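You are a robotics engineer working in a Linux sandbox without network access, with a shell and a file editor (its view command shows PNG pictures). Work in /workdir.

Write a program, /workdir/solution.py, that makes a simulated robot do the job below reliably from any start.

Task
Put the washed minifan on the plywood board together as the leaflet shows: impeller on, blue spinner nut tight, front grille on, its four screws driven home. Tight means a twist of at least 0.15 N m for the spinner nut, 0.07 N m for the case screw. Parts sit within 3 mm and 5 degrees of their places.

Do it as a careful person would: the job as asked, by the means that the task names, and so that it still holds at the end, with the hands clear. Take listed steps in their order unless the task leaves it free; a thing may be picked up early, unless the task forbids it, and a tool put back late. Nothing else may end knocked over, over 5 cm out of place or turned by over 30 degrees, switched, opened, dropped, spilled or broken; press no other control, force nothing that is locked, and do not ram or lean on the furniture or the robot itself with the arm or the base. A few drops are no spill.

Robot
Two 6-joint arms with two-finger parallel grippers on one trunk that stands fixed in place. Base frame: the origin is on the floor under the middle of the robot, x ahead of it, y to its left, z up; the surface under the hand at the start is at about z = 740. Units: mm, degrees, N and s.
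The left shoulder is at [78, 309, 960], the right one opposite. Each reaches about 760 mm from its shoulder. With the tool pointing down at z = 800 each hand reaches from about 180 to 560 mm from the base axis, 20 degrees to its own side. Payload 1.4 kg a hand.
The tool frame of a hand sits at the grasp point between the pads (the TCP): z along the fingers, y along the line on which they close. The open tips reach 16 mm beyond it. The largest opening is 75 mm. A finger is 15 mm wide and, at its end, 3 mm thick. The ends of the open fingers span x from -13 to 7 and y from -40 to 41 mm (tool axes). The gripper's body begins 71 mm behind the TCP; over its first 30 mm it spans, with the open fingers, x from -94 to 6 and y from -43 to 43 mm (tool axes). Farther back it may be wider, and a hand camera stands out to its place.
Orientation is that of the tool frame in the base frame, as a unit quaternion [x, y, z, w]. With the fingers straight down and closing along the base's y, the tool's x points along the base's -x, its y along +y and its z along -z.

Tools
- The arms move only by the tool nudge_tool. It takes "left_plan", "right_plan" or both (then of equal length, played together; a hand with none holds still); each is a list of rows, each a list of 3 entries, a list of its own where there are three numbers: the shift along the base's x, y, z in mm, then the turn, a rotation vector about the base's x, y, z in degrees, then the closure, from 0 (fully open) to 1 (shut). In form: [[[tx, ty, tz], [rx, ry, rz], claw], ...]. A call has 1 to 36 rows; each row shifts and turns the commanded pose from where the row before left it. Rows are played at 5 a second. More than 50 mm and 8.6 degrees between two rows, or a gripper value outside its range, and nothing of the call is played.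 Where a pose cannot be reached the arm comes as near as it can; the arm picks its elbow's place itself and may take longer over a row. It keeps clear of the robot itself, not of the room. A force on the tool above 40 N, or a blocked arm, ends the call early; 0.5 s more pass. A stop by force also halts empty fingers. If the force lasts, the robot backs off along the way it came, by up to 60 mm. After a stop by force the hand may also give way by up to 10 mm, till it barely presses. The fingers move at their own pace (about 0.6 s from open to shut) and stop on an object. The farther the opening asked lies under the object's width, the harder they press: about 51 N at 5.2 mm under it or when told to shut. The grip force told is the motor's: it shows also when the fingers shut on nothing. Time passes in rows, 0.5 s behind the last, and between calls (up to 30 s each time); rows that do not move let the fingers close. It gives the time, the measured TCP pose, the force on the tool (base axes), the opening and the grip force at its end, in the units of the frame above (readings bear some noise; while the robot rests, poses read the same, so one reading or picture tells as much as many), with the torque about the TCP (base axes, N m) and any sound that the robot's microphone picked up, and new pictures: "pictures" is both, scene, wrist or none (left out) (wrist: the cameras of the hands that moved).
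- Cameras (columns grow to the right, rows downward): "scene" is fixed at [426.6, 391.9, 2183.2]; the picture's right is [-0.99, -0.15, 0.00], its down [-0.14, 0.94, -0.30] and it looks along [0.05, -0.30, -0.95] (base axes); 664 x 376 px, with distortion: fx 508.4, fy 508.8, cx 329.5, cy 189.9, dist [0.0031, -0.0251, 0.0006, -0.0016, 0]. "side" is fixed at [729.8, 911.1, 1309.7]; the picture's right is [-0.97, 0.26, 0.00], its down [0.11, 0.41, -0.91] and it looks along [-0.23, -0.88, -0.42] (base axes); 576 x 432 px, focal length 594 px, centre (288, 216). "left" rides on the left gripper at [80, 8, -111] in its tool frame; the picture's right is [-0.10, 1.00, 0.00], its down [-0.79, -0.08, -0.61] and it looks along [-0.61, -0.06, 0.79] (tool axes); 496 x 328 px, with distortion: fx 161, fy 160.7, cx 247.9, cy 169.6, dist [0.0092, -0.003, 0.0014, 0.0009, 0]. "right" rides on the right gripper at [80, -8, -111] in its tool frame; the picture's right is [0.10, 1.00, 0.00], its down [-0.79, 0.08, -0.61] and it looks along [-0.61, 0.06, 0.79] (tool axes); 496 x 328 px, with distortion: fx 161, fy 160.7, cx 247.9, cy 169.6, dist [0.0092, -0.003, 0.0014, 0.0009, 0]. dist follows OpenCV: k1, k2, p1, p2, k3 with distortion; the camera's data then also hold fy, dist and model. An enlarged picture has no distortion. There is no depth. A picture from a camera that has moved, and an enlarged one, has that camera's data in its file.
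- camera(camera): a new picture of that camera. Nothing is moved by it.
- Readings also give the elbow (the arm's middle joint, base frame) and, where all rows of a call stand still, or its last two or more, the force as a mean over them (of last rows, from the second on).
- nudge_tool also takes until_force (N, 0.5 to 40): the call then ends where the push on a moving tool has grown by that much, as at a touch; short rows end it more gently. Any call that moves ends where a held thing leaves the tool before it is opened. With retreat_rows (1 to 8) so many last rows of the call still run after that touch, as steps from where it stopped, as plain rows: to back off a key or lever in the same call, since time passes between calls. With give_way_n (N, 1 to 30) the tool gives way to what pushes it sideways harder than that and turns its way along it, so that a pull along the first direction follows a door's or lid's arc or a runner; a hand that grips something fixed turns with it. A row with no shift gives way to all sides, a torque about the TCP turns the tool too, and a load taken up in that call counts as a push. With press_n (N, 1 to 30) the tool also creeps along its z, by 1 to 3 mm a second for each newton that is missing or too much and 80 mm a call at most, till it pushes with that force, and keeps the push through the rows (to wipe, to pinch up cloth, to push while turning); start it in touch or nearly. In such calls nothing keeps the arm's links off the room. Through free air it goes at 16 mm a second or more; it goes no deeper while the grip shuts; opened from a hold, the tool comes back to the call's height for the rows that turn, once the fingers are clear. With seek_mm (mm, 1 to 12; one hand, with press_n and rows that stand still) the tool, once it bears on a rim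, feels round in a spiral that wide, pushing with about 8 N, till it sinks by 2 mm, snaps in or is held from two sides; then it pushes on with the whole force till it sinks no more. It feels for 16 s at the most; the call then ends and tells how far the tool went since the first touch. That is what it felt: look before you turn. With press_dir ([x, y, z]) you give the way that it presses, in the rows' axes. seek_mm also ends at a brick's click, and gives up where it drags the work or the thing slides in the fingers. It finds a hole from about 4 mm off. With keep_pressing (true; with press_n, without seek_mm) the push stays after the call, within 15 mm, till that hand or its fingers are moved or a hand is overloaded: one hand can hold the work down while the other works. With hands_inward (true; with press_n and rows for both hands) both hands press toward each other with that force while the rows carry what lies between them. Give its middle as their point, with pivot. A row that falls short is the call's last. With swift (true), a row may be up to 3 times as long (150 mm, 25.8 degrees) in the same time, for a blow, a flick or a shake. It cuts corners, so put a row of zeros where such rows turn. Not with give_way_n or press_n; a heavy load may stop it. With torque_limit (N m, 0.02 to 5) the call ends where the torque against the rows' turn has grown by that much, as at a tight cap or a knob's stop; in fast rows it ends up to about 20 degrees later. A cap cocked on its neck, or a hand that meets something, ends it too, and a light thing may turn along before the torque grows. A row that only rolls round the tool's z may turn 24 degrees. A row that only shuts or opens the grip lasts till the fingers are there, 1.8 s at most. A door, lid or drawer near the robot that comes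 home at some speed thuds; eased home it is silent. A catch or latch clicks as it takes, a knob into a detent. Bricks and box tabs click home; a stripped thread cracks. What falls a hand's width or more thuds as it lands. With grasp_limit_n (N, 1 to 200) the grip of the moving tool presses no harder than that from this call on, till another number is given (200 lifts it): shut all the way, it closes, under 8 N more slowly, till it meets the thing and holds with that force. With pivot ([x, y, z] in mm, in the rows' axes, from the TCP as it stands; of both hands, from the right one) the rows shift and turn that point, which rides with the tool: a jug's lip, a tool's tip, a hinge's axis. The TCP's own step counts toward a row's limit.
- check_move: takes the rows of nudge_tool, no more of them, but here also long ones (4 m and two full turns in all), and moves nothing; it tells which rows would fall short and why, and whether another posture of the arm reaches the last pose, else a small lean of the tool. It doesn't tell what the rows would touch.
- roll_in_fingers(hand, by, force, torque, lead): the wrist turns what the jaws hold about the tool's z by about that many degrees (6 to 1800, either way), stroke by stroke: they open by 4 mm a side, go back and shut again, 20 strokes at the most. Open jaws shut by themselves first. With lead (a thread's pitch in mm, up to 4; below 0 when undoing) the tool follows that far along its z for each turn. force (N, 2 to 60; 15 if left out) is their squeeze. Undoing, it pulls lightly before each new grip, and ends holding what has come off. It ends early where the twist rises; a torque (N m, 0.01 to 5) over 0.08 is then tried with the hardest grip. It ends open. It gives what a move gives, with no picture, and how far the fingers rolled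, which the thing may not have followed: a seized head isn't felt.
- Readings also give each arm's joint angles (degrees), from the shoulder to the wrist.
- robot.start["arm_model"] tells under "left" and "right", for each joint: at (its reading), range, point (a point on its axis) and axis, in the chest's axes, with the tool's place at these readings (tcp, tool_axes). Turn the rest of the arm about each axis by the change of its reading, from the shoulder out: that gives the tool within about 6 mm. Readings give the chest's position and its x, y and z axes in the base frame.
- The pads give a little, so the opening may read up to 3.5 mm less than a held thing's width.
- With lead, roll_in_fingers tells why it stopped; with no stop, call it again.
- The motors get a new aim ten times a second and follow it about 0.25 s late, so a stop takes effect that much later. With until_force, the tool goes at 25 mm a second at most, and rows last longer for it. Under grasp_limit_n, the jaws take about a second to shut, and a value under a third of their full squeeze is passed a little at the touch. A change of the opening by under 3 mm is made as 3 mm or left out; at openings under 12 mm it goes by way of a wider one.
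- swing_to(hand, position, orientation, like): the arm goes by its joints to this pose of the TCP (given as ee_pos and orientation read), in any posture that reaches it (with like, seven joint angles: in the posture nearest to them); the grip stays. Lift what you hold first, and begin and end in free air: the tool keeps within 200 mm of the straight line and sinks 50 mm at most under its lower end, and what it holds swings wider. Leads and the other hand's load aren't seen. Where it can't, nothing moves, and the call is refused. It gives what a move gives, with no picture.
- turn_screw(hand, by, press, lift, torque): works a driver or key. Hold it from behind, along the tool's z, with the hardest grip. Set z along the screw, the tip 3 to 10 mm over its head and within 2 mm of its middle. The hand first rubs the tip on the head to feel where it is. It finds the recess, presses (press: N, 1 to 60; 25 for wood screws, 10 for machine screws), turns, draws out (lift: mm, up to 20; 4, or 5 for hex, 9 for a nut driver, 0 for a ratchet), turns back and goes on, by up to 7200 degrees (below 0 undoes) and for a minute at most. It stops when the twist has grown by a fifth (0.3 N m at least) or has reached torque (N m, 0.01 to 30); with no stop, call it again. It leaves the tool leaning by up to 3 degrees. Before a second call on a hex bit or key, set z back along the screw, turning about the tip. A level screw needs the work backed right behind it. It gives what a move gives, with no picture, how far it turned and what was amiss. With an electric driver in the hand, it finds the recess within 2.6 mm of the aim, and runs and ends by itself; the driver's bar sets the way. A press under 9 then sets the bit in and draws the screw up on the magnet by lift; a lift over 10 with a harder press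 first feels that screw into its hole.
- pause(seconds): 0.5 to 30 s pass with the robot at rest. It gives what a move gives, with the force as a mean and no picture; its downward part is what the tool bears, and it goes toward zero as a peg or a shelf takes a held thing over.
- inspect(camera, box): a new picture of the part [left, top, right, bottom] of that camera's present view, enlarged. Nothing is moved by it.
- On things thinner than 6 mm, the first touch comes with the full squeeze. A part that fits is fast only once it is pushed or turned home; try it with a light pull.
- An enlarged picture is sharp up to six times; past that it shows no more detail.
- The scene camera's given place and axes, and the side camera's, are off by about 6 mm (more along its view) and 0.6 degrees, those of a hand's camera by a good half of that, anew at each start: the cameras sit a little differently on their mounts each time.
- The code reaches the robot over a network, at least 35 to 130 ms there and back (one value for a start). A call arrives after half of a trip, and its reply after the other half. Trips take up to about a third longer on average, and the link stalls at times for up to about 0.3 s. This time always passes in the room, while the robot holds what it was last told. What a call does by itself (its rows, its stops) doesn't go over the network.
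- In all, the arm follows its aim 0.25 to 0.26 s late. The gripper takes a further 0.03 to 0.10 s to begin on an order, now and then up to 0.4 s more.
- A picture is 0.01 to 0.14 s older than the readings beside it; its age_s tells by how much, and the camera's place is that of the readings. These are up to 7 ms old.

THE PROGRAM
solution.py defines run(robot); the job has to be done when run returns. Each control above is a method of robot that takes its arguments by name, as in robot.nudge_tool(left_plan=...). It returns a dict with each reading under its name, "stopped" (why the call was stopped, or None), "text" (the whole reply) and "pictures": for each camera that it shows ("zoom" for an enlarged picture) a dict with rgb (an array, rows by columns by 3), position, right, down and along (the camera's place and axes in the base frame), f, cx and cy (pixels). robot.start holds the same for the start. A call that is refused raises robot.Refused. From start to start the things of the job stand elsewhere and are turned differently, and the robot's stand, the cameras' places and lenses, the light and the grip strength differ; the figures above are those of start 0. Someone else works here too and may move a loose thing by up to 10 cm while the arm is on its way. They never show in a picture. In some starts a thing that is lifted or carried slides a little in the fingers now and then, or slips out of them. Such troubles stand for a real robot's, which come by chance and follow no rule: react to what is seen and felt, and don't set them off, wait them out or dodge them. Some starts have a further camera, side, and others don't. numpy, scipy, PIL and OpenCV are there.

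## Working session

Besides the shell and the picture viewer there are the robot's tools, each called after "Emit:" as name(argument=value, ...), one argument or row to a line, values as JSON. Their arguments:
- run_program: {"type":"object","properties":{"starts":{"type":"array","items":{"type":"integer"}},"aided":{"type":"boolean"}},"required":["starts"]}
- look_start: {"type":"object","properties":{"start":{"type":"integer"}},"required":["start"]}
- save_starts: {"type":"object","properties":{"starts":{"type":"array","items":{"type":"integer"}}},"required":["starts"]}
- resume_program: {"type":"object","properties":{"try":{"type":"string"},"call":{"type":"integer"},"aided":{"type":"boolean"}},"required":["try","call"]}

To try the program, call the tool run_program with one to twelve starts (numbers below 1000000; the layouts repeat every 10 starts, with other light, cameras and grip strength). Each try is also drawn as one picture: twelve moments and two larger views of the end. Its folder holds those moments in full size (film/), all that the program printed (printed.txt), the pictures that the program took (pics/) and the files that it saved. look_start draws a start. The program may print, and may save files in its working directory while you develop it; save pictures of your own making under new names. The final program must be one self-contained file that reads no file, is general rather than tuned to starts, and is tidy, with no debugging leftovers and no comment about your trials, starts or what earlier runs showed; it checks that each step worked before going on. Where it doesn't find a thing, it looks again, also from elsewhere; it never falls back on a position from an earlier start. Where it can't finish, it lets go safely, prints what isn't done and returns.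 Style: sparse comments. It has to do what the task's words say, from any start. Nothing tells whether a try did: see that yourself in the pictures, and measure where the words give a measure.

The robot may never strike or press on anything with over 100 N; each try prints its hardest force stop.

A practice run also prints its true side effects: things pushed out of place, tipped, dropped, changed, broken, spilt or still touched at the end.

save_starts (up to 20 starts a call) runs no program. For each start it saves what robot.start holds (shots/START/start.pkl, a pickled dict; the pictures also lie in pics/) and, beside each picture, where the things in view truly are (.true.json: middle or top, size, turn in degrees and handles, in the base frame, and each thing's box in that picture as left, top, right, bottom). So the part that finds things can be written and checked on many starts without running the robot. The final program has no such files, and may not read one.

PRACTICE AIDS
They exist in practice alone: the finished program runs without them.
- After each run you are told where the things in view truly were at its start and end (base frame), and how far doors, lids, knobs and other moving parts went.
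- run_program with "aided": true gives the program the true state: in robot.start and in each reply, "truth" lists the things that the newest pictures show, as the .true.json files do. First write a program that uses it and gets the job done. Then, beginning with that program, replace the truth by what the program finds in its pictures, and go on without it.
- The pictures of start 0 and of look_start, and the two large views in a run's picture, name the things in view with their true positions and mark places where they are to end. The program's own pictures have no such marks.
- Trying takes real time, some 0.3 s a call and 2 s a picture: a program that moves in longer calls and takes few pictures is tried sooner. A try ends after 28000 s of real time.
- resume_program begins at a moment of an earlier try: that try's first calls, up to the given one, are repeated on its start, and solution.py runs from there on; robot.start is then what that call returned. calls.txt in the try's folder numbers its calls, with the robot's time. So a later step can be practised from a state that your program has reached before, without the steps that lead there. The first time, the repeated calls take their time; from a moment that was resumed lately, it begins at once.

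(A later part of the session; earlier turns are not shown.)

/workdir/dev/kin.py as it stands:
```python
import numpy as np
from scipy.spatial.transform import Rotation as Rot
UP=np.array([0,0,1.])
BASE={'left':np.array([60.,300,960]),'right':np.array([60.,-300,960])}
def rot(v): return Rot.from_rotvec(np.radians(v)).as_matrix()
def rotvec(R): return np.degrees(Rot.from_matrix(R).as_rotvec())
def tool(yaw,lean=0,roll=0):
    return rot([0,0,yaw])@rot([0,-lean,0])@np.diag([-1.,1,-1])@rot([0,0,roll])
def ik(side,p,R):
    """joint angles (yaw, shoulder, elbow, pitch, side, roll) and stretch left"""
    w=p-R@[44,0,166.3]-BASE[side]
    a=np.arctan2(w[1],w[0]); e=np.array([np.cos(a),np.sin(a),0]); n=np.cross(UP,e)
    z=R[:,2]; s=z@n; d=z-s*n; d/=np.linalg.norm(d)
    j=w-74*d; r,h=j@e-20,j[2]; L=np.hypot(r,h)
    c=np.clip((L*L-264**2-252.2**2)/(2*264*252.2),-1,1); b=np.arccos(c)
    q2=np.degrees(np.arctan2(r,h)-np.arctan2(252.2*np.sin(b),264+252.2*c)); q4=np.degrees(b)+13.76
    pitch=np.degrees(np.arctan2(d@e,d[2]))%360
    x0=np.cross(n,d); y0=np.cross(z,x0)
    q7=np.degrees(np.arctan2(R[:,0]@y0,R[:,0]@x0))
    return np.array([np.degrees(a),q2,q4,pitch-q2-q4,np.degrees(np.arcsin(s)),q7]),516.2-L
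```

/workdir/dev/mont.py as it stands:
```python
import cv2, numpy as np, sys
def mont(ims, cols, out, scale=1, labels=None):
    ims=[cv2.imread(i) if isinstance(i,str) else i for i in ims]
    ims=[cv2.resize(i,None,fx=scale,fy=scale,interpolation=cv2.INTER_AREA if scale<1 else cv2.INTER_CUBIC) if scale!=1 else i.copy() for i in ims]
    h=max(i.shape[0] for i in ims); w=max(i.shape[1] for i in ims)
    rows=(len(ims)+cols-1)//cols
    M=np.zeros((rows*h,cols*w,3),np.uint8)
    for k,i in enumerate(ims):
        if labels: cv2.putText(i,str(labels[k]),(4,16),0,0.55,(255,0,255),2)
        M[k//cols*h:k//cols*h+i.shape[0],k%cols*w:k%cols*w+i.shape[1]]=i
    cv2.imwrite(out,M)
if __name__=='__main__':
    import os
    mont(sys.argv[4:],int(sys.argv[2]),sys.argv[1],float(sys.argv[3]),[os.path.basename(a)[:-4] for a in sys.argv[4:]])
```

Emit:
run_program(
  starts=[2],
  aided=true,
)

```text
start 2: the program ran to its end; ended at 55 s after 39 calls; force stops 0; side effects: none; picture: runs/006_start2/film.png
truly, at the start (base frame, mm): fan impeller middle [661.0, -109.0, 769.0], turned -76.0 degrees; front grille middle [480.0, 321.0, 773.0], turned -76.0 degrees; spinner nut middle [377.0, 149.0, 763.0], turned -9.0 degrees; case screw middle [458.0, -122.0, 773.0], turned -76.0 degrees; case screw middle [517.0, -154.0, 773.0], turned -76.0 degrees; case screw middle [469.0, -166.0, 773.0], turned -76.0 degrees; cross screwdriver middle [615.0, -238.0, 769.0], turned 14.0 degrees; motor cage middle [547.0, 80.0, 797.0], turned -76.0 degrees; fan board middle [539.0, 78.0, 780.0], turned -76.0 degrees
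truly, at the end (base frame, mm): fan impeller middle [661.0, -109.0, 769.0], turned -76.0 degrees; front grille middle [480.0, 321.0, 773.0], turned -76.0 degrees; spinner nut middle [377.0, 149.0, 763.0], turned -9.0 degrees; case screw middle [507.0, -110.0, 773.0], turned -76.0 degrees; case screw middle [458.0, -122.0, 773.0], turned -76.0 degrees; case screw middle [517.0, -154.0, 773.0], turned -76.0 degrees; case screw middle [469.0, -166.0, 773.0], turned -76.0 degrees; cross screwdriver middle [615.0, -238.0, 769.0], turned 14.0 degrees; motor cage middle [547.0, 80.0, 797.0], turned -76.0 degrees; fan board middle [539.0, 78.0, 780.0], turned -76.0 degrees
, -0.03, 0.01] gap 75.0 0.1 
 left t 39.4 p [ 271.   448.4 1002. ] err [1.  2.  0.1] [-0.2 -0.   0.1] F [-1.3 -0.6 -0.9] M [-0.02, -0.03, 0.02] gap 75.0 0.0 
unreachable [549.   85.9 981.1] [38.3 68.  13.8 98.2  0.  -0. ] -181.52472444283262
unreachable [510.7  55.7 977. ] [38.3 63.3 13.8 82.9  0.  -0. ] -58.29103055513133
unreachable [534.8  42.3 977. ] [ 34.6  64.2  13.8  88.6  14.9 -46.9] -81.10539319020131
unreachable [503.3  82.2 977. ] [ 41.9  64.2  13.8  88.6 -14.9  46.9] -81.10539319020131
view right t 42.2 p [480.5  32.5 965.8] err [-1.8 -0.7 -1.7] [-0.  -0.1 -0.3] F [0.3 0.  0.3] M [-0.02, -0.01, -0.02] gap 75.0 0.1 
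unreachable [536.8   5.8 967.5] [ 26.1  64.3  13.8  80.6  34.6 -55.4] -18.367847682816887
unreachable [468.3  92.7 967.5] [ 50.4  64.3  13.8  80.6 -34.6  55.4] -18.367847682817
unreachable [ 552.6   52.7 1017.5] [ 37.   62.7  13.8 102.1   9.9 -81.2] -143.34792448326823
unreachable [ 517.6   97.1 1017.5] [ 39.6  62.7  13.8 102.1  -9.9  81.2] -143.34792448326812
unreachable [537.8  77.  927.9] [38.3 69.1 13.8 77.1 -0.  -0. ] -69.99387691378638
unreachable [ 492.7   41.5 1040.3] [38.3 57.7 13.8 93.6  0.  -0. ] -89.15692446719879
unreachable [525.9  52.  955.8] [ 35.   65.1  13.8  74.2  13.7 -25. ] -24.4651831099211
unreachable [510.7  71.3 955.8] [ 41.6  65.1  13.8  74.2 -13.7  25. ] -24.465183109921213
unreachable [ 637.2 -116.6  893.9] [17.6 72.  13.8 69.2 -0.   0. ] -34.69385781870733
view right t 44.7 p [ 613.6 -125.1  863.9] err [-2.1 -1.7  2.3] [ 0.  -0.1  0.1] F [-2.8 -1.3  0. ] M [-0.01, -0.03, -0.03] gap 75.0 0.0 
unreachable [ 532.5 -121.   847. ] [20.8 77.4 13.8 93.8 -0.  -0. ] -47.333553407080785
up right t 45.8 p [ 614.9 -124.6  899.5] err [-0.8 -1.2 -0.5] [-0.1  0.1  0.1] F [ 0.7 -0.1 -0.8] M [0.0, -0.06, 0.02] gap 75.0 0.1 
view right t 47.9 p [ 471.9 -143.8  843.3] err [-2.8 -0.9 -0.3] [ 0.1  0.  -0.1] F [ 0.7  0.2 -0.6] M [0.03, 0.01, 0.02] gap 75.0 0.1 
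view right t 50.4 p [ 485.8 -145.9  845.5] err [0.1 0.2 0.9] [ 0.3 -0.1 -0.1] F [-2.3 -0.6 -0.6] M [0.01, -0.03, -0.03] gap 75.0 0.0 
unreachable [ 606.3 -239.   887.1] [ 6.4 71.  13.8 75.2 -0.   0. ] -0.7190507784707734
unreachable [ 611.5 -246.   887.1] [  4.2  71.6  13.8  85.   17.6 -60.7] -25.93902368320721
 right t 51.9 p [ 485.1 -146.8  948.1] err [-0.6 -0.7 -1.9] [ 0.2 -0.  -0. ] F [-2.8 -0.6 -1.5] M [-0.05, -0.03, 0.0] gap 75.0 0.1 
 right t 54.7 p [ 289.7 -164.1 1001.1] err [-0.1  0.7 -1.2] [ 0.1 -0.2  0.1] F [-0.1 -1.1 -1.3] M [-0.02, 0.0, 0.02] gap 75.0 0.2
```

```bash
cd /workdir/runs/006_start2; ls *.png; python3 ../../dev/mont.py ../../v/a.png 4 1 cage*.png grille*.png nut*.png imp*.png screw*.png
```

```text
cage00.png
cage01.png
cage02.png
cage03.png
cage04.png
cage05.png
cage06.png
cage07.png
film.png
grille1.png
grille2.png
grille3.png
grille4.png
imp1.png
nut0.png
nut1.png
screw1.png
screw2.png
```

View /workdir/v/a.png

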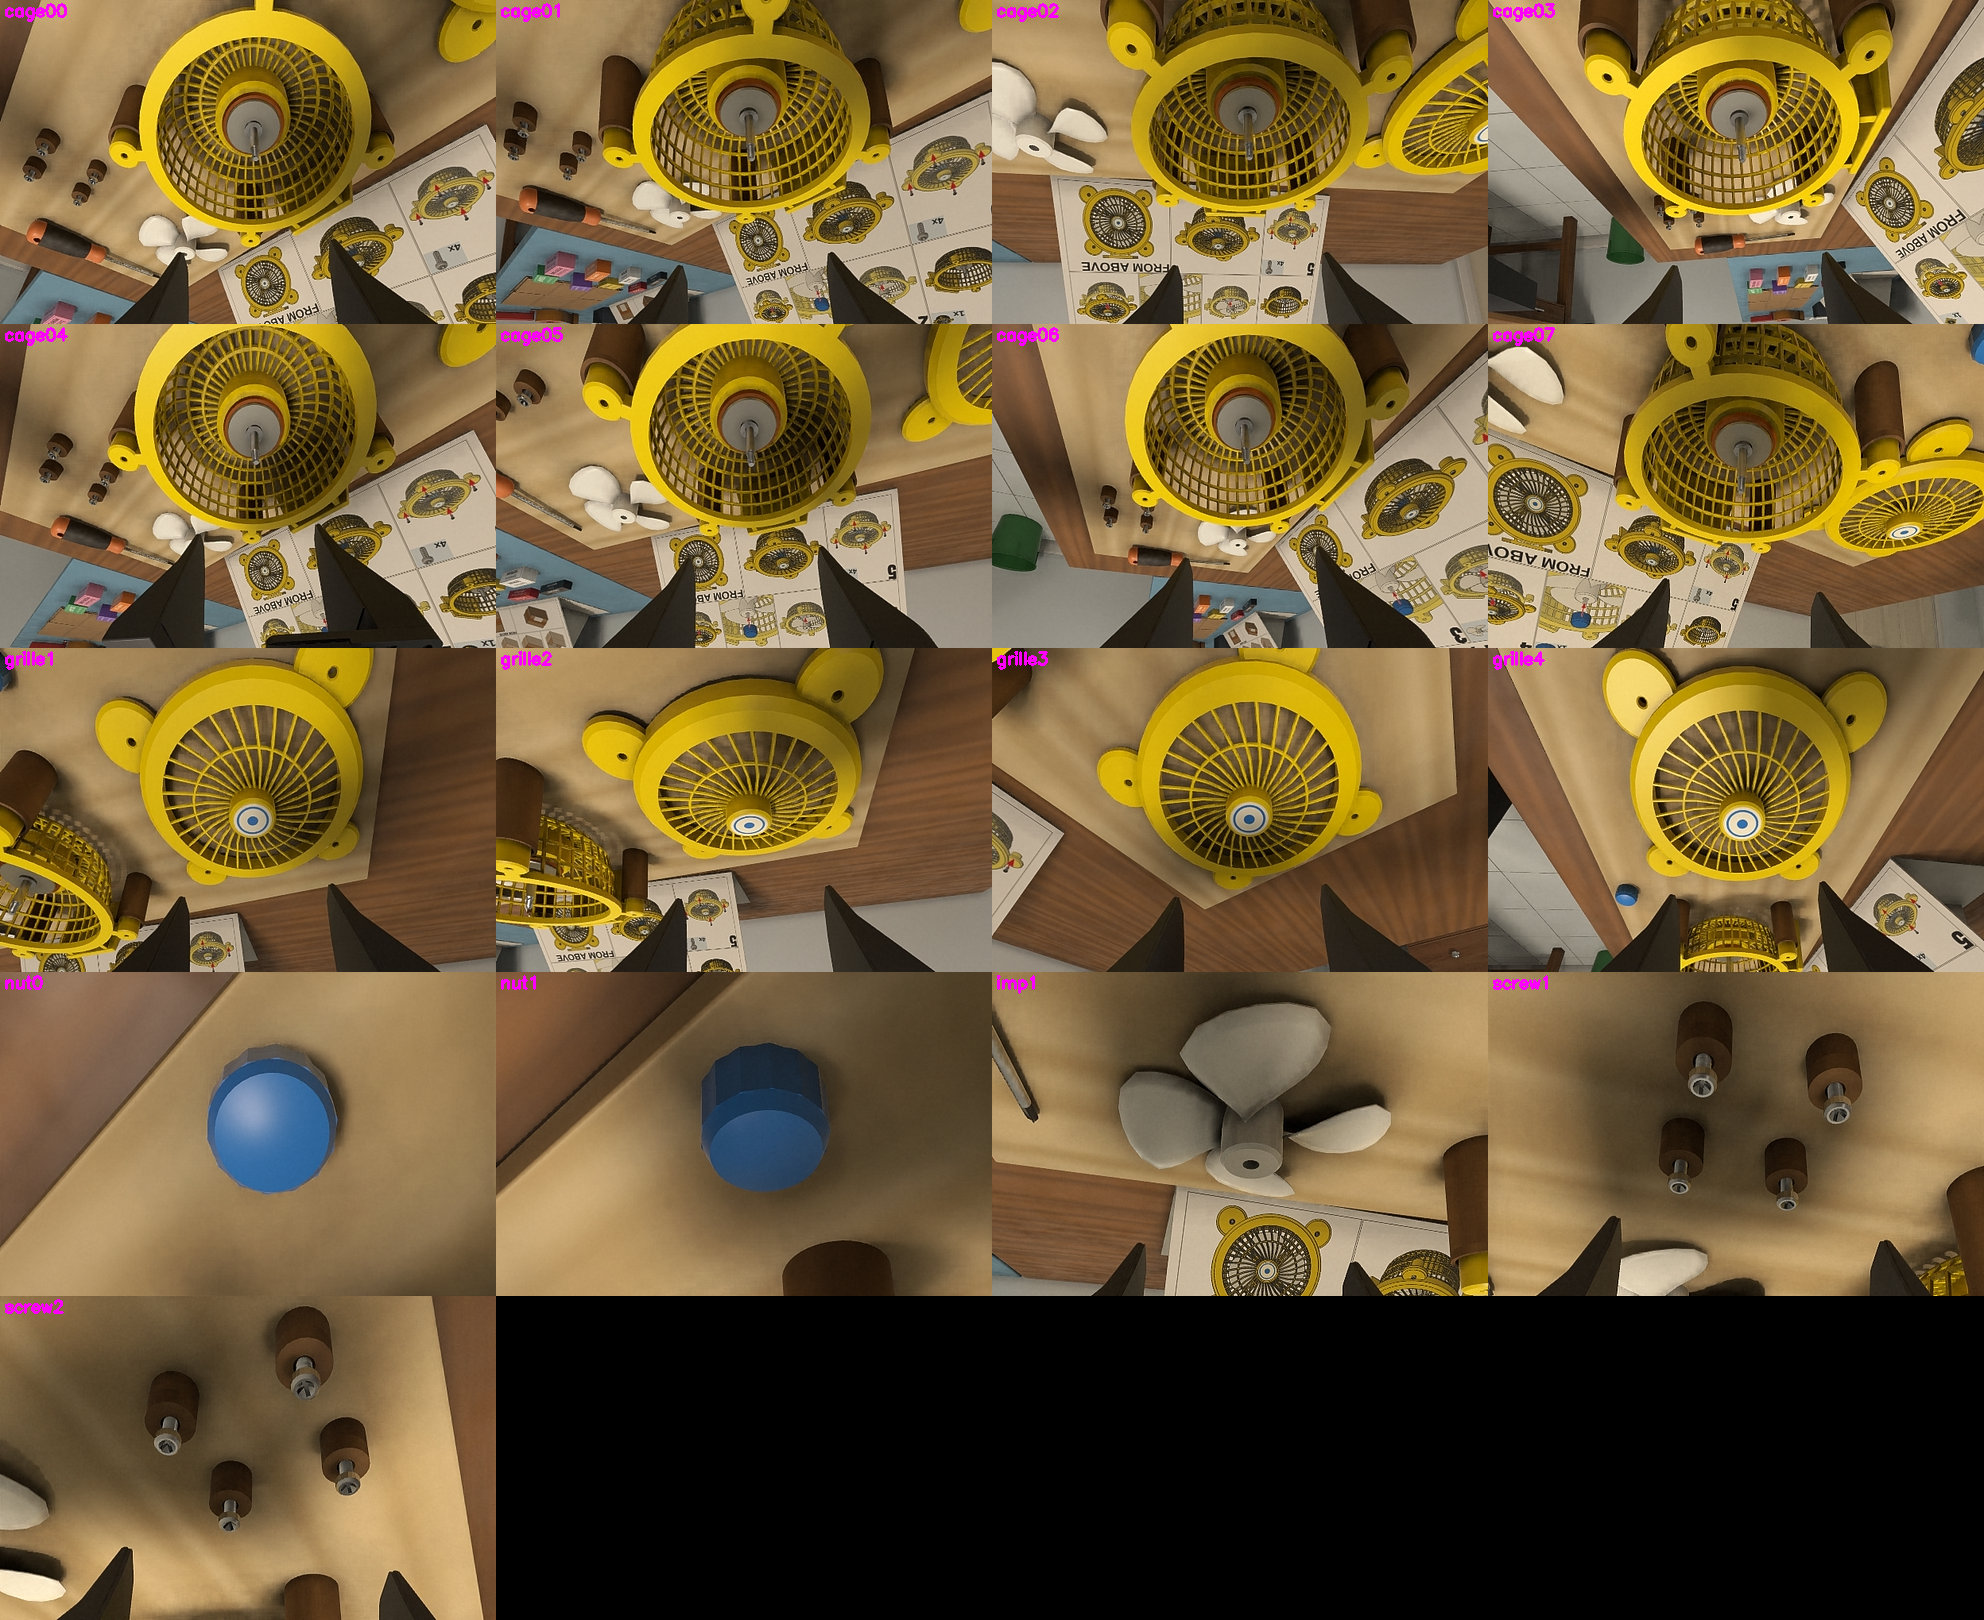

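```bash
cd /workdir; cat > dev/meas.py <<'E'
import sys,json,pickle,glob,cv2
sys.path.insert(0,'/workdir/dev')
from kin import *
from mont import mont
from scipy.optimize import least_squares
np.set_printoptions(precision=2,suppress=True,linewidth=170)
def loadz(path):
    j=json.load(open(path[:-4]+'.json')); j={k:(np.array(v) if isinstance(v,list) else v) for k,v in j.items()}
    j['rgb']=cv2.imread(path)[...,::-1]; return j
def proj(pic,P):
    d=np.asarray(P,float)-pic['position']; z=d@pic['along']
    return np.stack([pic['cx']+pic['f']*(d@pic['right'])/z,pic['cy']+pic['f']*(d@pic['down'])/z],-1)
def ray(pic,u,v): return pic['along']+pic['right']*(u-pic['cx'])/pic['f']+pic['down']*(v-pic['cy'])/pic['f']
def profile(pic,c,half,z0,z1,s):
    """picture redrawn on the upright plane through c that faces the camera"""
    d=np.array(c,float)-pic['position']; e=np.cross(d,UP); e/=np.linalg.norm(e)
    a,z=np.meshgrid(np.arange(-half,half,1/s),np.arange(z1,z0,-1/s))
    uv=proj(pic,np.array([c[0],c[1],0])+a[...,None]*e+z[...,None]*UP).astype(np.float32)
    im=cv2.remap(np.ascontiguousarray(pic['rgb'][...,::-1]),uv[...,0],uv[...,1],cv2.INTER_CUBIC)
    st=5 if s>8 else 10
    for k in range(int(z0)//st*st,int(z1),st):
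        y=int((z1-k)*s); cv2.line(im,(0,y),(12,y),(255,0,255)); cv2.putText(im,str(k),(13,y+4),0,.35,(255,0,255)); im[y:y+1,::8]=(255,0,255)
    for k in range(-int(half)//st*st,int(half),st):
        x=int((k+half)*s); im[::8,max(x,0):max(x,0)+1]=(255,0,255)
    print('elev',np.degrees(np.arcsin(-d[2]/np.linalg.norm(d))))
    return im
E
python3 - <<'E'
import sys; sys.path.insert(0,'dev')
from meas import *
r='runs/002_start7/pics/'
cg=loadz(r+'001_zoom.png'); im=loadz(r+'003_zoom.png'); sc=loadz(r+'005_zoom.png'); nut=loadz(r+'015_zoom.png'); gr=loadz(r+'013_zoom.png')
def at(pic,u,v,z): d=ray(pic,u,v); return pic['position']+d*(z-pic['position'][2])/d[2]
print(at(cg,335,168,841),at(im,371,204,784),at(sc,365,237,782),at(nut,262,138,773),at(gr,276,169,793))
def at2(pic,u,v,c): d=ray(pic,u,v); return pic['position']+d*((np.array(c)-pic['position'])@d)/(d@d)
cs=[at2(cg,335,168,[582,-10,841]),at2(im,371,204,[614,-230,784]),at2(sc,365,237,[474,-167,782]),at2(nut,262,138,[465,151,773]),at2(gr,276,169,[630,236,793])]
print(cs)
ims=[profile(im,cs[1],22,745,795,10),profile(sc,cs[2],15,748,790,12),profile(nut,cs[3],20,742,782,12),profile(cg,cs[0],25,790,860,7)]
mont(ims,4,'v/a.png')
E
```

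```text
[540.66 -84.38 841.  ] [ 594.49 -266.29  784.  ] [ 456.5  -207.88  782.  ] [471.92 149.2  773.  ] [645.26 230.53 793.  ]
[array([583.04, -21.98, 814.48]), array([ 617.44, -244.84,  768.53]), array([ 475.6 , -179.72,  763.9 ]), array([468.51, 152.91, 775.21]), array([634.01, 238.37, 798.15])]
elev 26.2161257347253
elev 28.01072884071853
elev 23.715162116253524
elev 19.37365493065542
```

View /workdir/v/a.png

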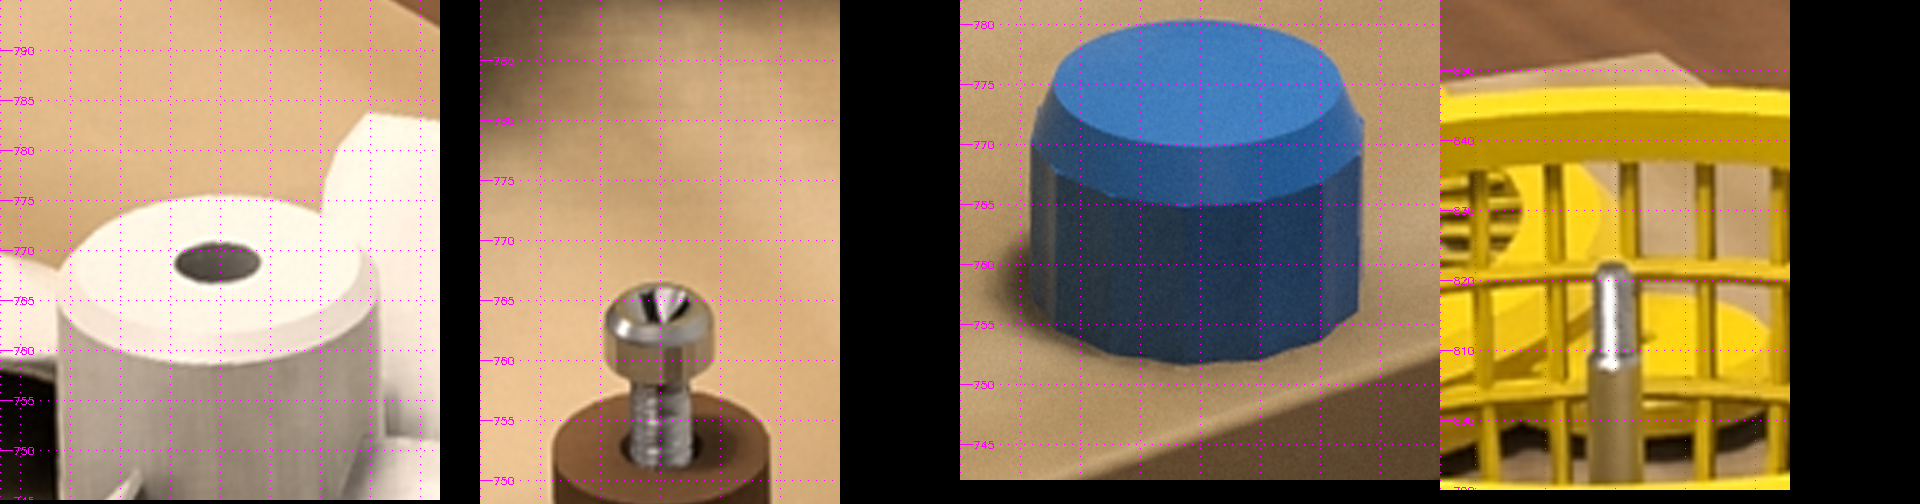

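```bash
cd /workdir; cat >> dev/meas.py <<'E'
from scipy.ndimage import map_coordinates, gaussian_filter
def circ(c,r,n,a0=0,a1=360):
    a=np.radians(np.linspace(a0,a1,n,endpoint=False)+(a1-a0)/n/2); o=np.c_[np.cos(a),np.sin(a),0*a]
    return np.array(c)+r*o,o
def place(x,P): return P@rot(x[3:6]).T+x[:3]
def edges(pic,P,O,L,G):
    uv=proj(pic,P); t=proj(pic,P+np.cross(UP,O)*.1)-uv; n=np.c_[t[:,1],-t[:,0]]; n/=np.linalg.norm(n,axis=1)[:,None]
    s=np.arange(-L-1,L+1.01,.5); q=uv[:,None]+n[:,None]*s[:,None]
    v=np.stack([map_coordinates(G[...,k],[q[...,1],q[...,0]],order=1,cval=np.nan) for k in range(3)],-1)
    g=np.nan_to_num(np.linalg.norm(v[:,2:]-v[:,:-2],axis=2)); s=s[1:-1]
    pk=(g[:,1:-1]>=g[:,:-2])&(g[:,1:-1]>g[:,2:])
    sc=np.where(pk,np.minimum(g[:,1:-1],25)*np.exp(-.5*(s[1:-1]/(L*.6))**2),0); k=sc.argmax(1)+1; i=np.arange(len(k))
    a,b,c=g[i,k-1],g[i,k],g[i,k+1]; d=s[k]+.25*(a-c)/np.minimum(a-2*b+c,-1e-6)
    return uv+n*d[:,None],n,sc.max(1)>5
def bundle(pics,poses,model,par,free,Ls=(6,4,3,2,2,1.5)):
    Gs=[gaussian_filter(p['rgb'].astype(float),(.6,.6,0)) for p in pics]; poses=np.array(poses,float); par=dict(par)
    for it,L in enumerate(Ls):
        fr=free if it else []
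        cams=[(p['position']-x[:3])@rot(x[3:]) for p,x in zip(pics,poses)]
        P,O=model(par)[:2]; obs=[]
        for p,x,G,cam in zip(pics,poses,Gs,cams):
            e,n,ok=edges(p,place(x,P),O@rot(x[3:]).T,L,G)
            face=model(par)[2]; ok&=face*np.einsum('ij,ij->i',cam-P,O)>=0
            obs.append((e,n,ok))
        def res(z):
            pr=dict(par); pr.update(zip(fr,z)); P=model(pr)[0]; X=z[len(fr):].reshape(-1,6)
            return np.concatenate([((proj(p,place(x,P))-e)*n).sum(1)[ok] for p,x,(e,n,ok) in zip(pics,X,obs)])
        r=least_squares(res,np.r_[[par[k] for k in fr],poses.ravel()],loss='cauchy',f_scale=L/5,max_nfev=12)
        par.update(zip(fr,r.x)); poses=r.x[len(fr):].reshape(-1,6)
    print('median res',np.median(abs(r.fun)),{k:round(float(v),2) for k,v in par.items()})
    return poses,par
def draw(pic,x,P,s=2):
    im=cv2.resize(np.ascontiguousarray(pic['rgb'][...,::-1]),None,fx=s,fy=s,interpolation=cv2.INTER_CUBIC)
    for u,v in (proj(pic,place(x,P))+.5)*s-.5: cv2.circle(im,(int(u*16),int(v*16)),14,(255,0,255),-1,cv2.LINE_AA,4)
    return im
def pnp(pic,x0,P,uv):
    return least_squares(lambda x:np.r_[(proj(pic,place(x,np.array(P,float)))-uv).ravel(),(x-x0)*1e-3],x0).x
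def join(parts):
    return np.vstack([p[0][0] for p in parts]),np.vstack([p[0][1] for p in parts]),np.concatenate([[p[1]]*len(p[0][0]) for p in parts])
E
python3 - <<'E'
import sys; sys.path.insert(0,'dev')
from meas import *
r='runs/006_start2/'
D=[pickle.load(open(r+f'cage{k:02d}.pkl','rb')) for k in range(8)]; pics=[d['pic'] for d in D]
print({k:v for k,v in pics[0].items() if k!='rgb'})
a=72
clicks=[[(124,154),(378,154),(252,240)],[(121,154),(379,154),(269,10),(252,215)],[(139,48),(397,75),(382,155)],[(119,77),(379,43),(326,214),(189,215)],[(124,134),(378,134),(252,214)],[(110,80),(350,175),(212,207)],[(156,175),(393,80),(286,207)],[(203,17),(395,144),(139,176)]]
poses=[]
H=np.array([[a,a,0],[-a,a,0],[-a,-a,0],[a,-a,0]],float)
for p,cl in zip(pics,clicks):
    x0=np.array([539,78,841,0,0,-76.]); pr=proj(p,place(x0,H)); cl=np.array(cl,float)
    idx=[np.linalg.norm(pr-c,axis=1).argmin() for c in cl]
    poses.append(pnp(p,x0,H[idx],cl))
def model(q):
    ps=[(circ([0,0,0],q['ro'],90),0),(circ([0,0,0],q['ri'],90),0),(circ([0,0,-q['t']],q['ro'],60),1),(circ([0,0,-q['t']],q['ri'],60),-1)]
    for sx,sy in [(1,1),(-1,1),(-1,-1),(1,-1)]:
        ps+=[(circ([sx*q['a'],sy*q['a'],q['zb']],q['rh'],10),0),(circ([sx*q['a'],sy*q['a'],q['zb']-q['ch']],q['rb'],14,np.degrees(np.arctan2(sy,sx))-130,np.degrees(np.arctan2(sy,sx))+130),0)]
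    ps+=[(circ([0,0,q['zm']],q['rm'],30),0)]
    return join(ps)
par=dict(ro=92,ri=79,t=7,a=72,zb=0,rh=2.3,rb=12,ch=1.5,zm=-52,rm=23)
poses,par=bundle(pics,poses,model,par,['ri','t','a','zb','rh','rb','ch','zm','rm'],Ls=(5,5,4,3,2,2,1.5,1.5))
print(poses)
pickle.dump((poses,par),open('v/cage.pkl','wb'))
mont([draw(pics[k],poses[k],model(par)[0]) for k in (1,3)],2,'v/a.png')
E
```

```text
{'position': array([ 408.4,  146. , 1055.1]), 'right': array([0.5 , 0.86, 0.04]), 'down': array([ 0.45, -0.3 ,  0.84]), 'along': array([ 0.74, -0.41, -0.54]), 'f': 284.8, 'cx': 250.2, 'cy': 284.5, 'age_s': 0.039}
median res 0.4034809676914893 {'ro': 92.0, 'ri': 78.6, 't': 7.66, 'a': 73.96, 'zb': 0.57, 'rh': 2.19, 'rb': 11.67, 'ch': 0.85, 'zm': -48.0, 'rm': 24.34}
[[534.84  82.82 841.07   2.42   1.18 -75.93]
 [538.    85.27 838.14   0.06   1.04 -77.49]
 [534.75  77.61 843.94   0.91   8.91 -81.06]
 [542.32  81.87 839.81  -4.45  -5.32 -73.81]
 [527.35  76.54 844.01   9.44   1.69 -69.95]
 [526.48  90.56 852.14  -4.73   3.16 -80.21]
 [545.46  86.52 836.19  -7.37  -6.02 -82.5 ]
 [528.44  76.72 846.91  -3.14  -2.68 -78.36]]
```

View /workdir/v/a.png

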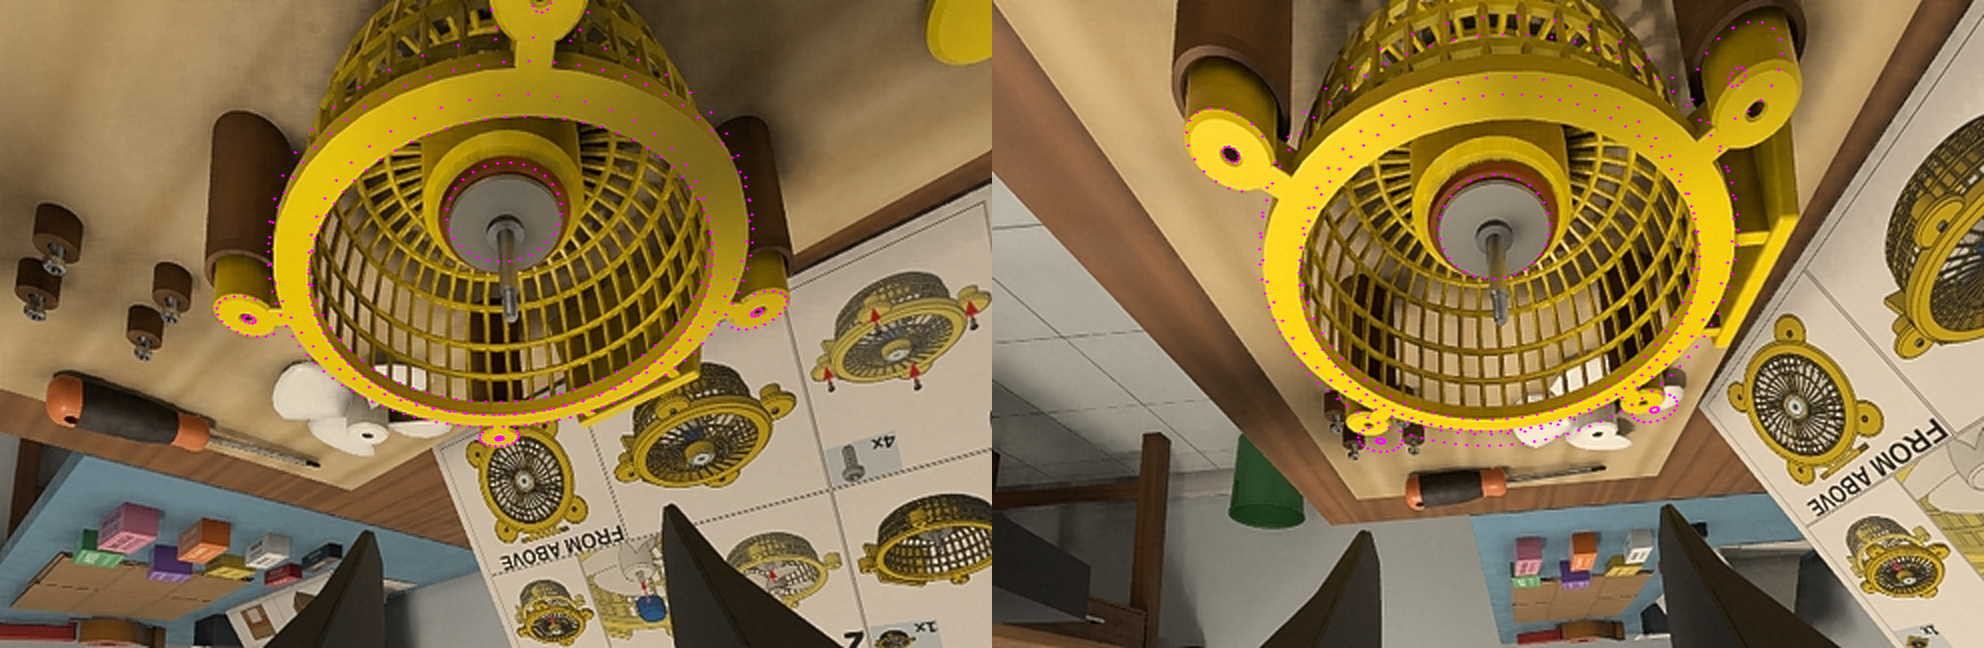

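```bash
cd /workdir; python3 - <<'E'
import sys; sys.path.insert(0,'dev')
from meas import *
r='runs/006_start2/'
D=[pickle.load(open(r+f'cage{k:02d}.pkl','rb')) for k in range(8)]; pics=[d['pic'] for d in D]
clicks=[[(124,154),(378,154),(252,240)],[(123,159),(379,156),(269,0),(250,219)],[(139,48),(397,75),(382,155)],[(119,77),(381,53),(326,200),(189,213)],[(124,134),(378,134),(252,214)],[(110,80),(350,175),(212,207)],[(156,175),(393,80),(286,207)],[(203,17),(395,144),(139,176)]]
for p,cl in zip(pics,clicks):
    out=[]
    for u,v in cl:
        d=ray(p,u,v); P=p['position']+d*(841-p['position'][2])/d[2]; out.append((rot([0,0,76])@(P-[539,78,841]))[:2])
    print(p['rgb'].shape,np.array(out).round().tolist())
a=72
H=np.array([[a,a,0],[-a,a,0],[-a,-a,0],[a,-a,0]],float)
poses=[]
for p,cl in zip(pics,clicks):
    x0=np.array([539,78,841,0,0,-76.]); pr=proj(p,place(x0,H)); cl=np.array(cl,float)
    idx=[np.linalg.norm(pr-c,axis=1).argmin() for c in cl]
    x=least_squares(lambda x:np.r_[(proj(p,place(x,H[idx]))-cl).ravel(),(x-x0)*[.1,.1,.1,.7,.7,.7]],x0); print(x.x,x.fun[:-6]); poses.append(x.x)
def model(q):
    ps=[(circ([0,0,0],q['ro'],90),0),(circ([0,0,0],q['ri'],90),0),(circ([0,0,-q['t']],q['ro'],60),1),(circ([0,0,-q['t']],q['ri'],60),-1)]
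    for sx,sy in [(1,1),(-1,1),(-1,-1),(1,-1)]:
        ps+=[(circ([sx*q['a'],sy*q['b'],q['zb']],q['rh'],10),0),(circ([sx*q['a'],sy*q['b'],q['zb']-q['ch']],q['rb'],14,np.degrees(np.arctan2(sy,sx))-130,np.degrees(np.arctan2(sy,sx))+130),0)]
    ps+=[(circ([0,0,q['zm']],q['rm'],30),0)]
    return join(ps)
par=dict(ro=92,ri=79,t=7.5,a=73,b=73,zb=0,rh=2.2,rb=12,ch=1,zm=-52,rm=23)
poses,par=bundle(pics,poses,model,par,['ri','t','a','b','zb','rh','rb','ch','zm','rm'],Ls=(5,5,4,3,2,2,1.5,1.5))
print(poses)
pickle.dump((poses,par),open('v/cage.pkl','wb'))
mont([draw(pics[k],poses[k],model(par)[0],1.5) for k in (5,3)],2,'v/a.png')
E
```

```text
(324, 496, 3) [[64.0, -78.0], [-80.0, 71.0], [66.0, 71.0]]
(324, 496, 3) [[62.0, -77.0], [-81.0, 75.0], [-83.0, -72.0], [63.0, 68.0]]
(324, 496, 3) [[66.0, -84.0], [-81.0, -79.0], [-111.0, -13.0]]
(324, 496, 3) [[-80.0, -69.0], [-78.0, 79.0], [70.0, 77.0], [72.0, -72.0]]
(324, 496, 3) [[65.0, -76.0], [-80.0, 71.0], [67.0, 72.0]]
(324, 496, 3) [[64.0, -79.0], [-81.0, 74.0], [70.0, 67.0]]
(324, 496, 3) [[65.0, -71.0], [-78.0, 75.0], [75.0, 75.0]]
(324, 496, 3) [[67.0, -80.0], [-83.0, -77.0], [76.0, 73.0]]
[531.36  85.68 844.63   0.75  -0.4  -76.15] [ 0.45  0.37  0.37 -0.24 -1.16 -0.17]
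[532.17  87.83 844.1    0.39   1.37 -77.15] [ 0.65  0.45 -0.18  0.33 -0.14 -0.34 -0.41 -0.25]
[531.16  73.05 854.25   3.27   4.64 -83.17] [ -0.08   0.7   -7.45  39.53   7.55 -40.47]
[540.55  89.04 845.87  -0.45  -0.24 -76.9 ] [ 0.14  0.41 -0.03 -0.35 -0.01  0.61 -0.24 -0.75]
[533.62  85.02 843.14   0.42  -0.63 -76.44] [ 0.08  0.23  0.11 -0.01 -0.33 -0.29]
[529.63  85.23 846.7   -0.27   0.52 -77.56] [-0.48 -0.26 -1.17  0.19  2.17  0.24]
[538.78  85.5  842.09  -0.    -2.27 -76.94] [-1.08  0.18 -0.35  0.56  1.86 -1.17]
[526.47  73.89 850.48  -2.06  -1.1  -78.64] [-0.28 -0.38 -0.37  0.34  0.97  0.26]
median res 0.15894943482183344 {'ro': 92.0, 'ri': 79.88, 't': 7.9, 'a': 76.12, 'b': 76.11, 'zb': -0.62, 'rh': 2.21, 'rb': 11.95, 'ch': 0.88, 'zm': -53.87, 'rm': 25.11}
[[539.1   83.82 837.3   -0.23   1.02 -77.42]
 [540.95  83.88 835.6    0.13   0.97 -77.35]
 [535.38  75.48 851.66   2.7    2.73 -83.4 ]
 [542.99  78.34 837.83  -0.3   -0.03 -77.38]
 [539.87  83.91 837.84  -0.29   0.88 -77.55]
 [537.76  83.63 837.18  -0.11   1.16 -77.52]
 [542.16  82.32 837.08  -0.22   0.59 -77.42]
 [532.99  80.52 844.82   1.14  -1.53 -78.41]]
```

View /workdir/v/a.png

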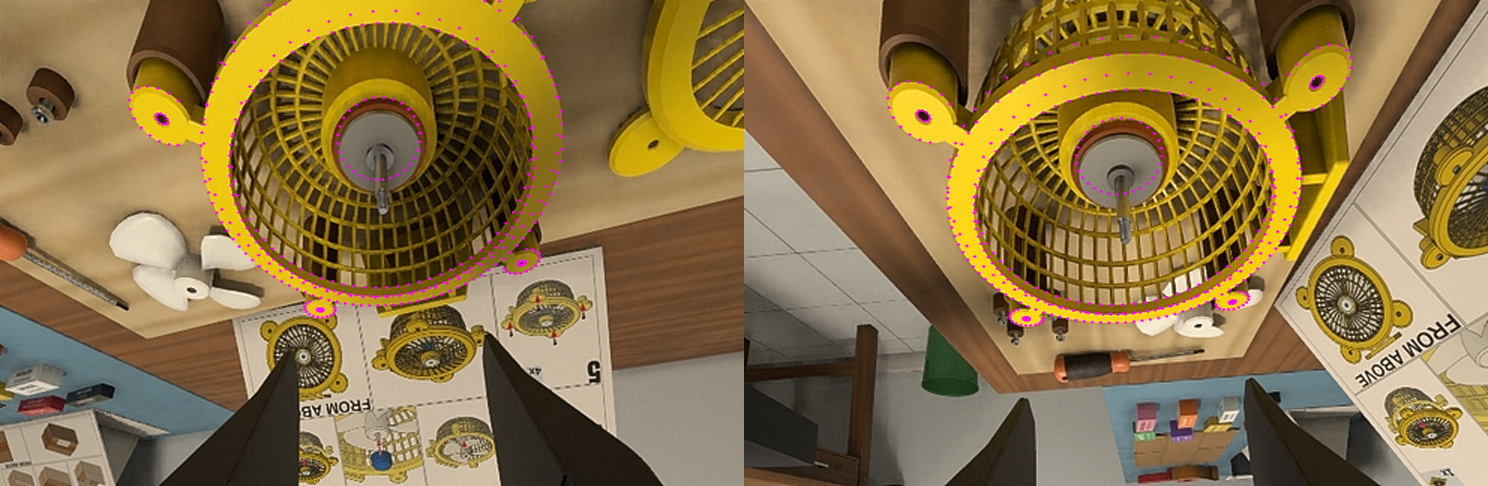

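```bash
cd /workdir; python3 - <<'E'
import sys; sys.path.insert(0,'dev')
from meas import *
r='runs/006_start2/'
poses,par=pickle.load(open('v/cage.pkl','rb'))
pics=[pickle.load(open(r+f'cage{k:02d}.pkl','rb'))['pic'] for k in range(8)]
def inobj(p,x):
    R=rot(x[3:]); q=dict(p); q['position']=(p['position']-x[:3])@R
    for k in ['right','down','along']: q[k]=p[k]@R
    return q
ims=[profile(inobj(pics[k],poses[k]),[0,0,0],15,-70,5,6) for k in (1,3)]
r2='runs/002_start7/pics/'
gr=loadz(r2+'013_zoom.png')
ims.append(profile(gr,[634.01, 238.37, 798.15],135,725,820,4.5))
cv2.imwrite('v/a.png',np.hstack([cv2.copyMakeBorder(i,0,460-i.shape[0],0,4,0) for i in ims]))
pics=[pickle.load(open(r+f'grille{k}.pkl','rb'))['pic'] for k in range(1,5)]+[gr]
a=76.1; H=np.array([[a,a,8],[-a,a,8],[-a,-a,8],[a,-a,8],[0,0,39]],float)
clicks=[[(132,94),(332,25),(253,172),(330,190)],[(127,112),(342,50),(253,177)],[(138,134),(257,170),(356,165)],[(154,54),(363,71),(254,175),(313,209)],[(276,169),(194,323),(503,223),(62,218)]]
poses=[]
for p,cl,x0 in zip(pics,clicks,[[480,326,751,0,0,-77.]]*4+[[634,238,759,0,0,-101.]]):
    x0=np.array(x0,float); pr=proj(p,place(x0,H)); cl=np.array(cl,float)
    idx=[np.linalg.norm(pr-c,axis=1).argmin() for c in cl]
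    x=least_squares(lambda x:np.r_[(proj(p,place(x,H[idx]))-cl).ravel(),(x-x0)*[.1,.1,.1,.7,.7,.7]],x0); print(x.x,x.fun[:-6]); poses.append(x.x)
def model(q):
    ps=[(circ([0,0,q['z1']],q['r1'],90),0),(circ([0,0,q['z1']],q['r2'],90),0),(circ([0,0,q['z3']],q['r3'],90),0),(circ([0,0,q['z4']],q['r3'],60),1)]
    for sx,sy in [(1,1),(-1,1),(-1,-1),(1,-1)]:
        an=np.degrees(np.arctan2(sy,sx))
        ps+=[(circ([sx*a,sy*a,q['ze']],q['rh'],10),0),(circ([sx*q['b'],sy*q['b'],q['ze']-q['ch']],q['re'],20,an-120,an+120),0),(circ([sx*q['b'],sy*q['b'],q['zeb']],q['re'],20,an-120,an+120),1)]
    ps+=[(circ([0,0,39],q['l1'],12),0),(circ([0,0,39],q['l2'],20),0),(circ([0,0,q['zk']],q['rk'],30),0)]
    return join(ps)
par=dict(z1=16,r1=80,r2=92,r3=97,z3=12,z4=0,ze=8,rh=3,b=79.5,ch=1.5,re=22,zeb=1,l1=4.5,l2=16,rk=20,zk=37)
pickle.dump((poses,par),open('v/gr0.pkl','wb'))
mont([draw(pics[k],poses[k],model(par)[0],1.6) for k in (0,4)],2,'v/b.png')
E
```

```text
elev 38.273275852906295
elev 38.95129077287733
elev 20.57938033197397
[478.72 322.6  749.04  -3.59   0.4  -78.4 ] [ 0.31 -0.85 -1.04 -0.01  0.2   0.65  1.07  0.48]
[480.42 323.91 750.08  -3.51   2.26 -78.05] [ 0.46 -1.04 -0.9  -0.53  0.78  2.11]
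[475.01 324.54 746.49   0.58  -0.44 -77.96] [ 0.2  -0.13 -0.46  0.43  0.26 -0.28]
[484.29 321.96 750.09   3.51   2.81 -76.16] [ 0.78  0.19 -0.2  -1.47  0.31  0.44 -1.45  1.46]
[ 631.85  239.5   762.89    0.22    0.39 -100.82] [ 0.61 -5.84  0.41  0.67 -1.5   2.53  0.41  2.62]
```

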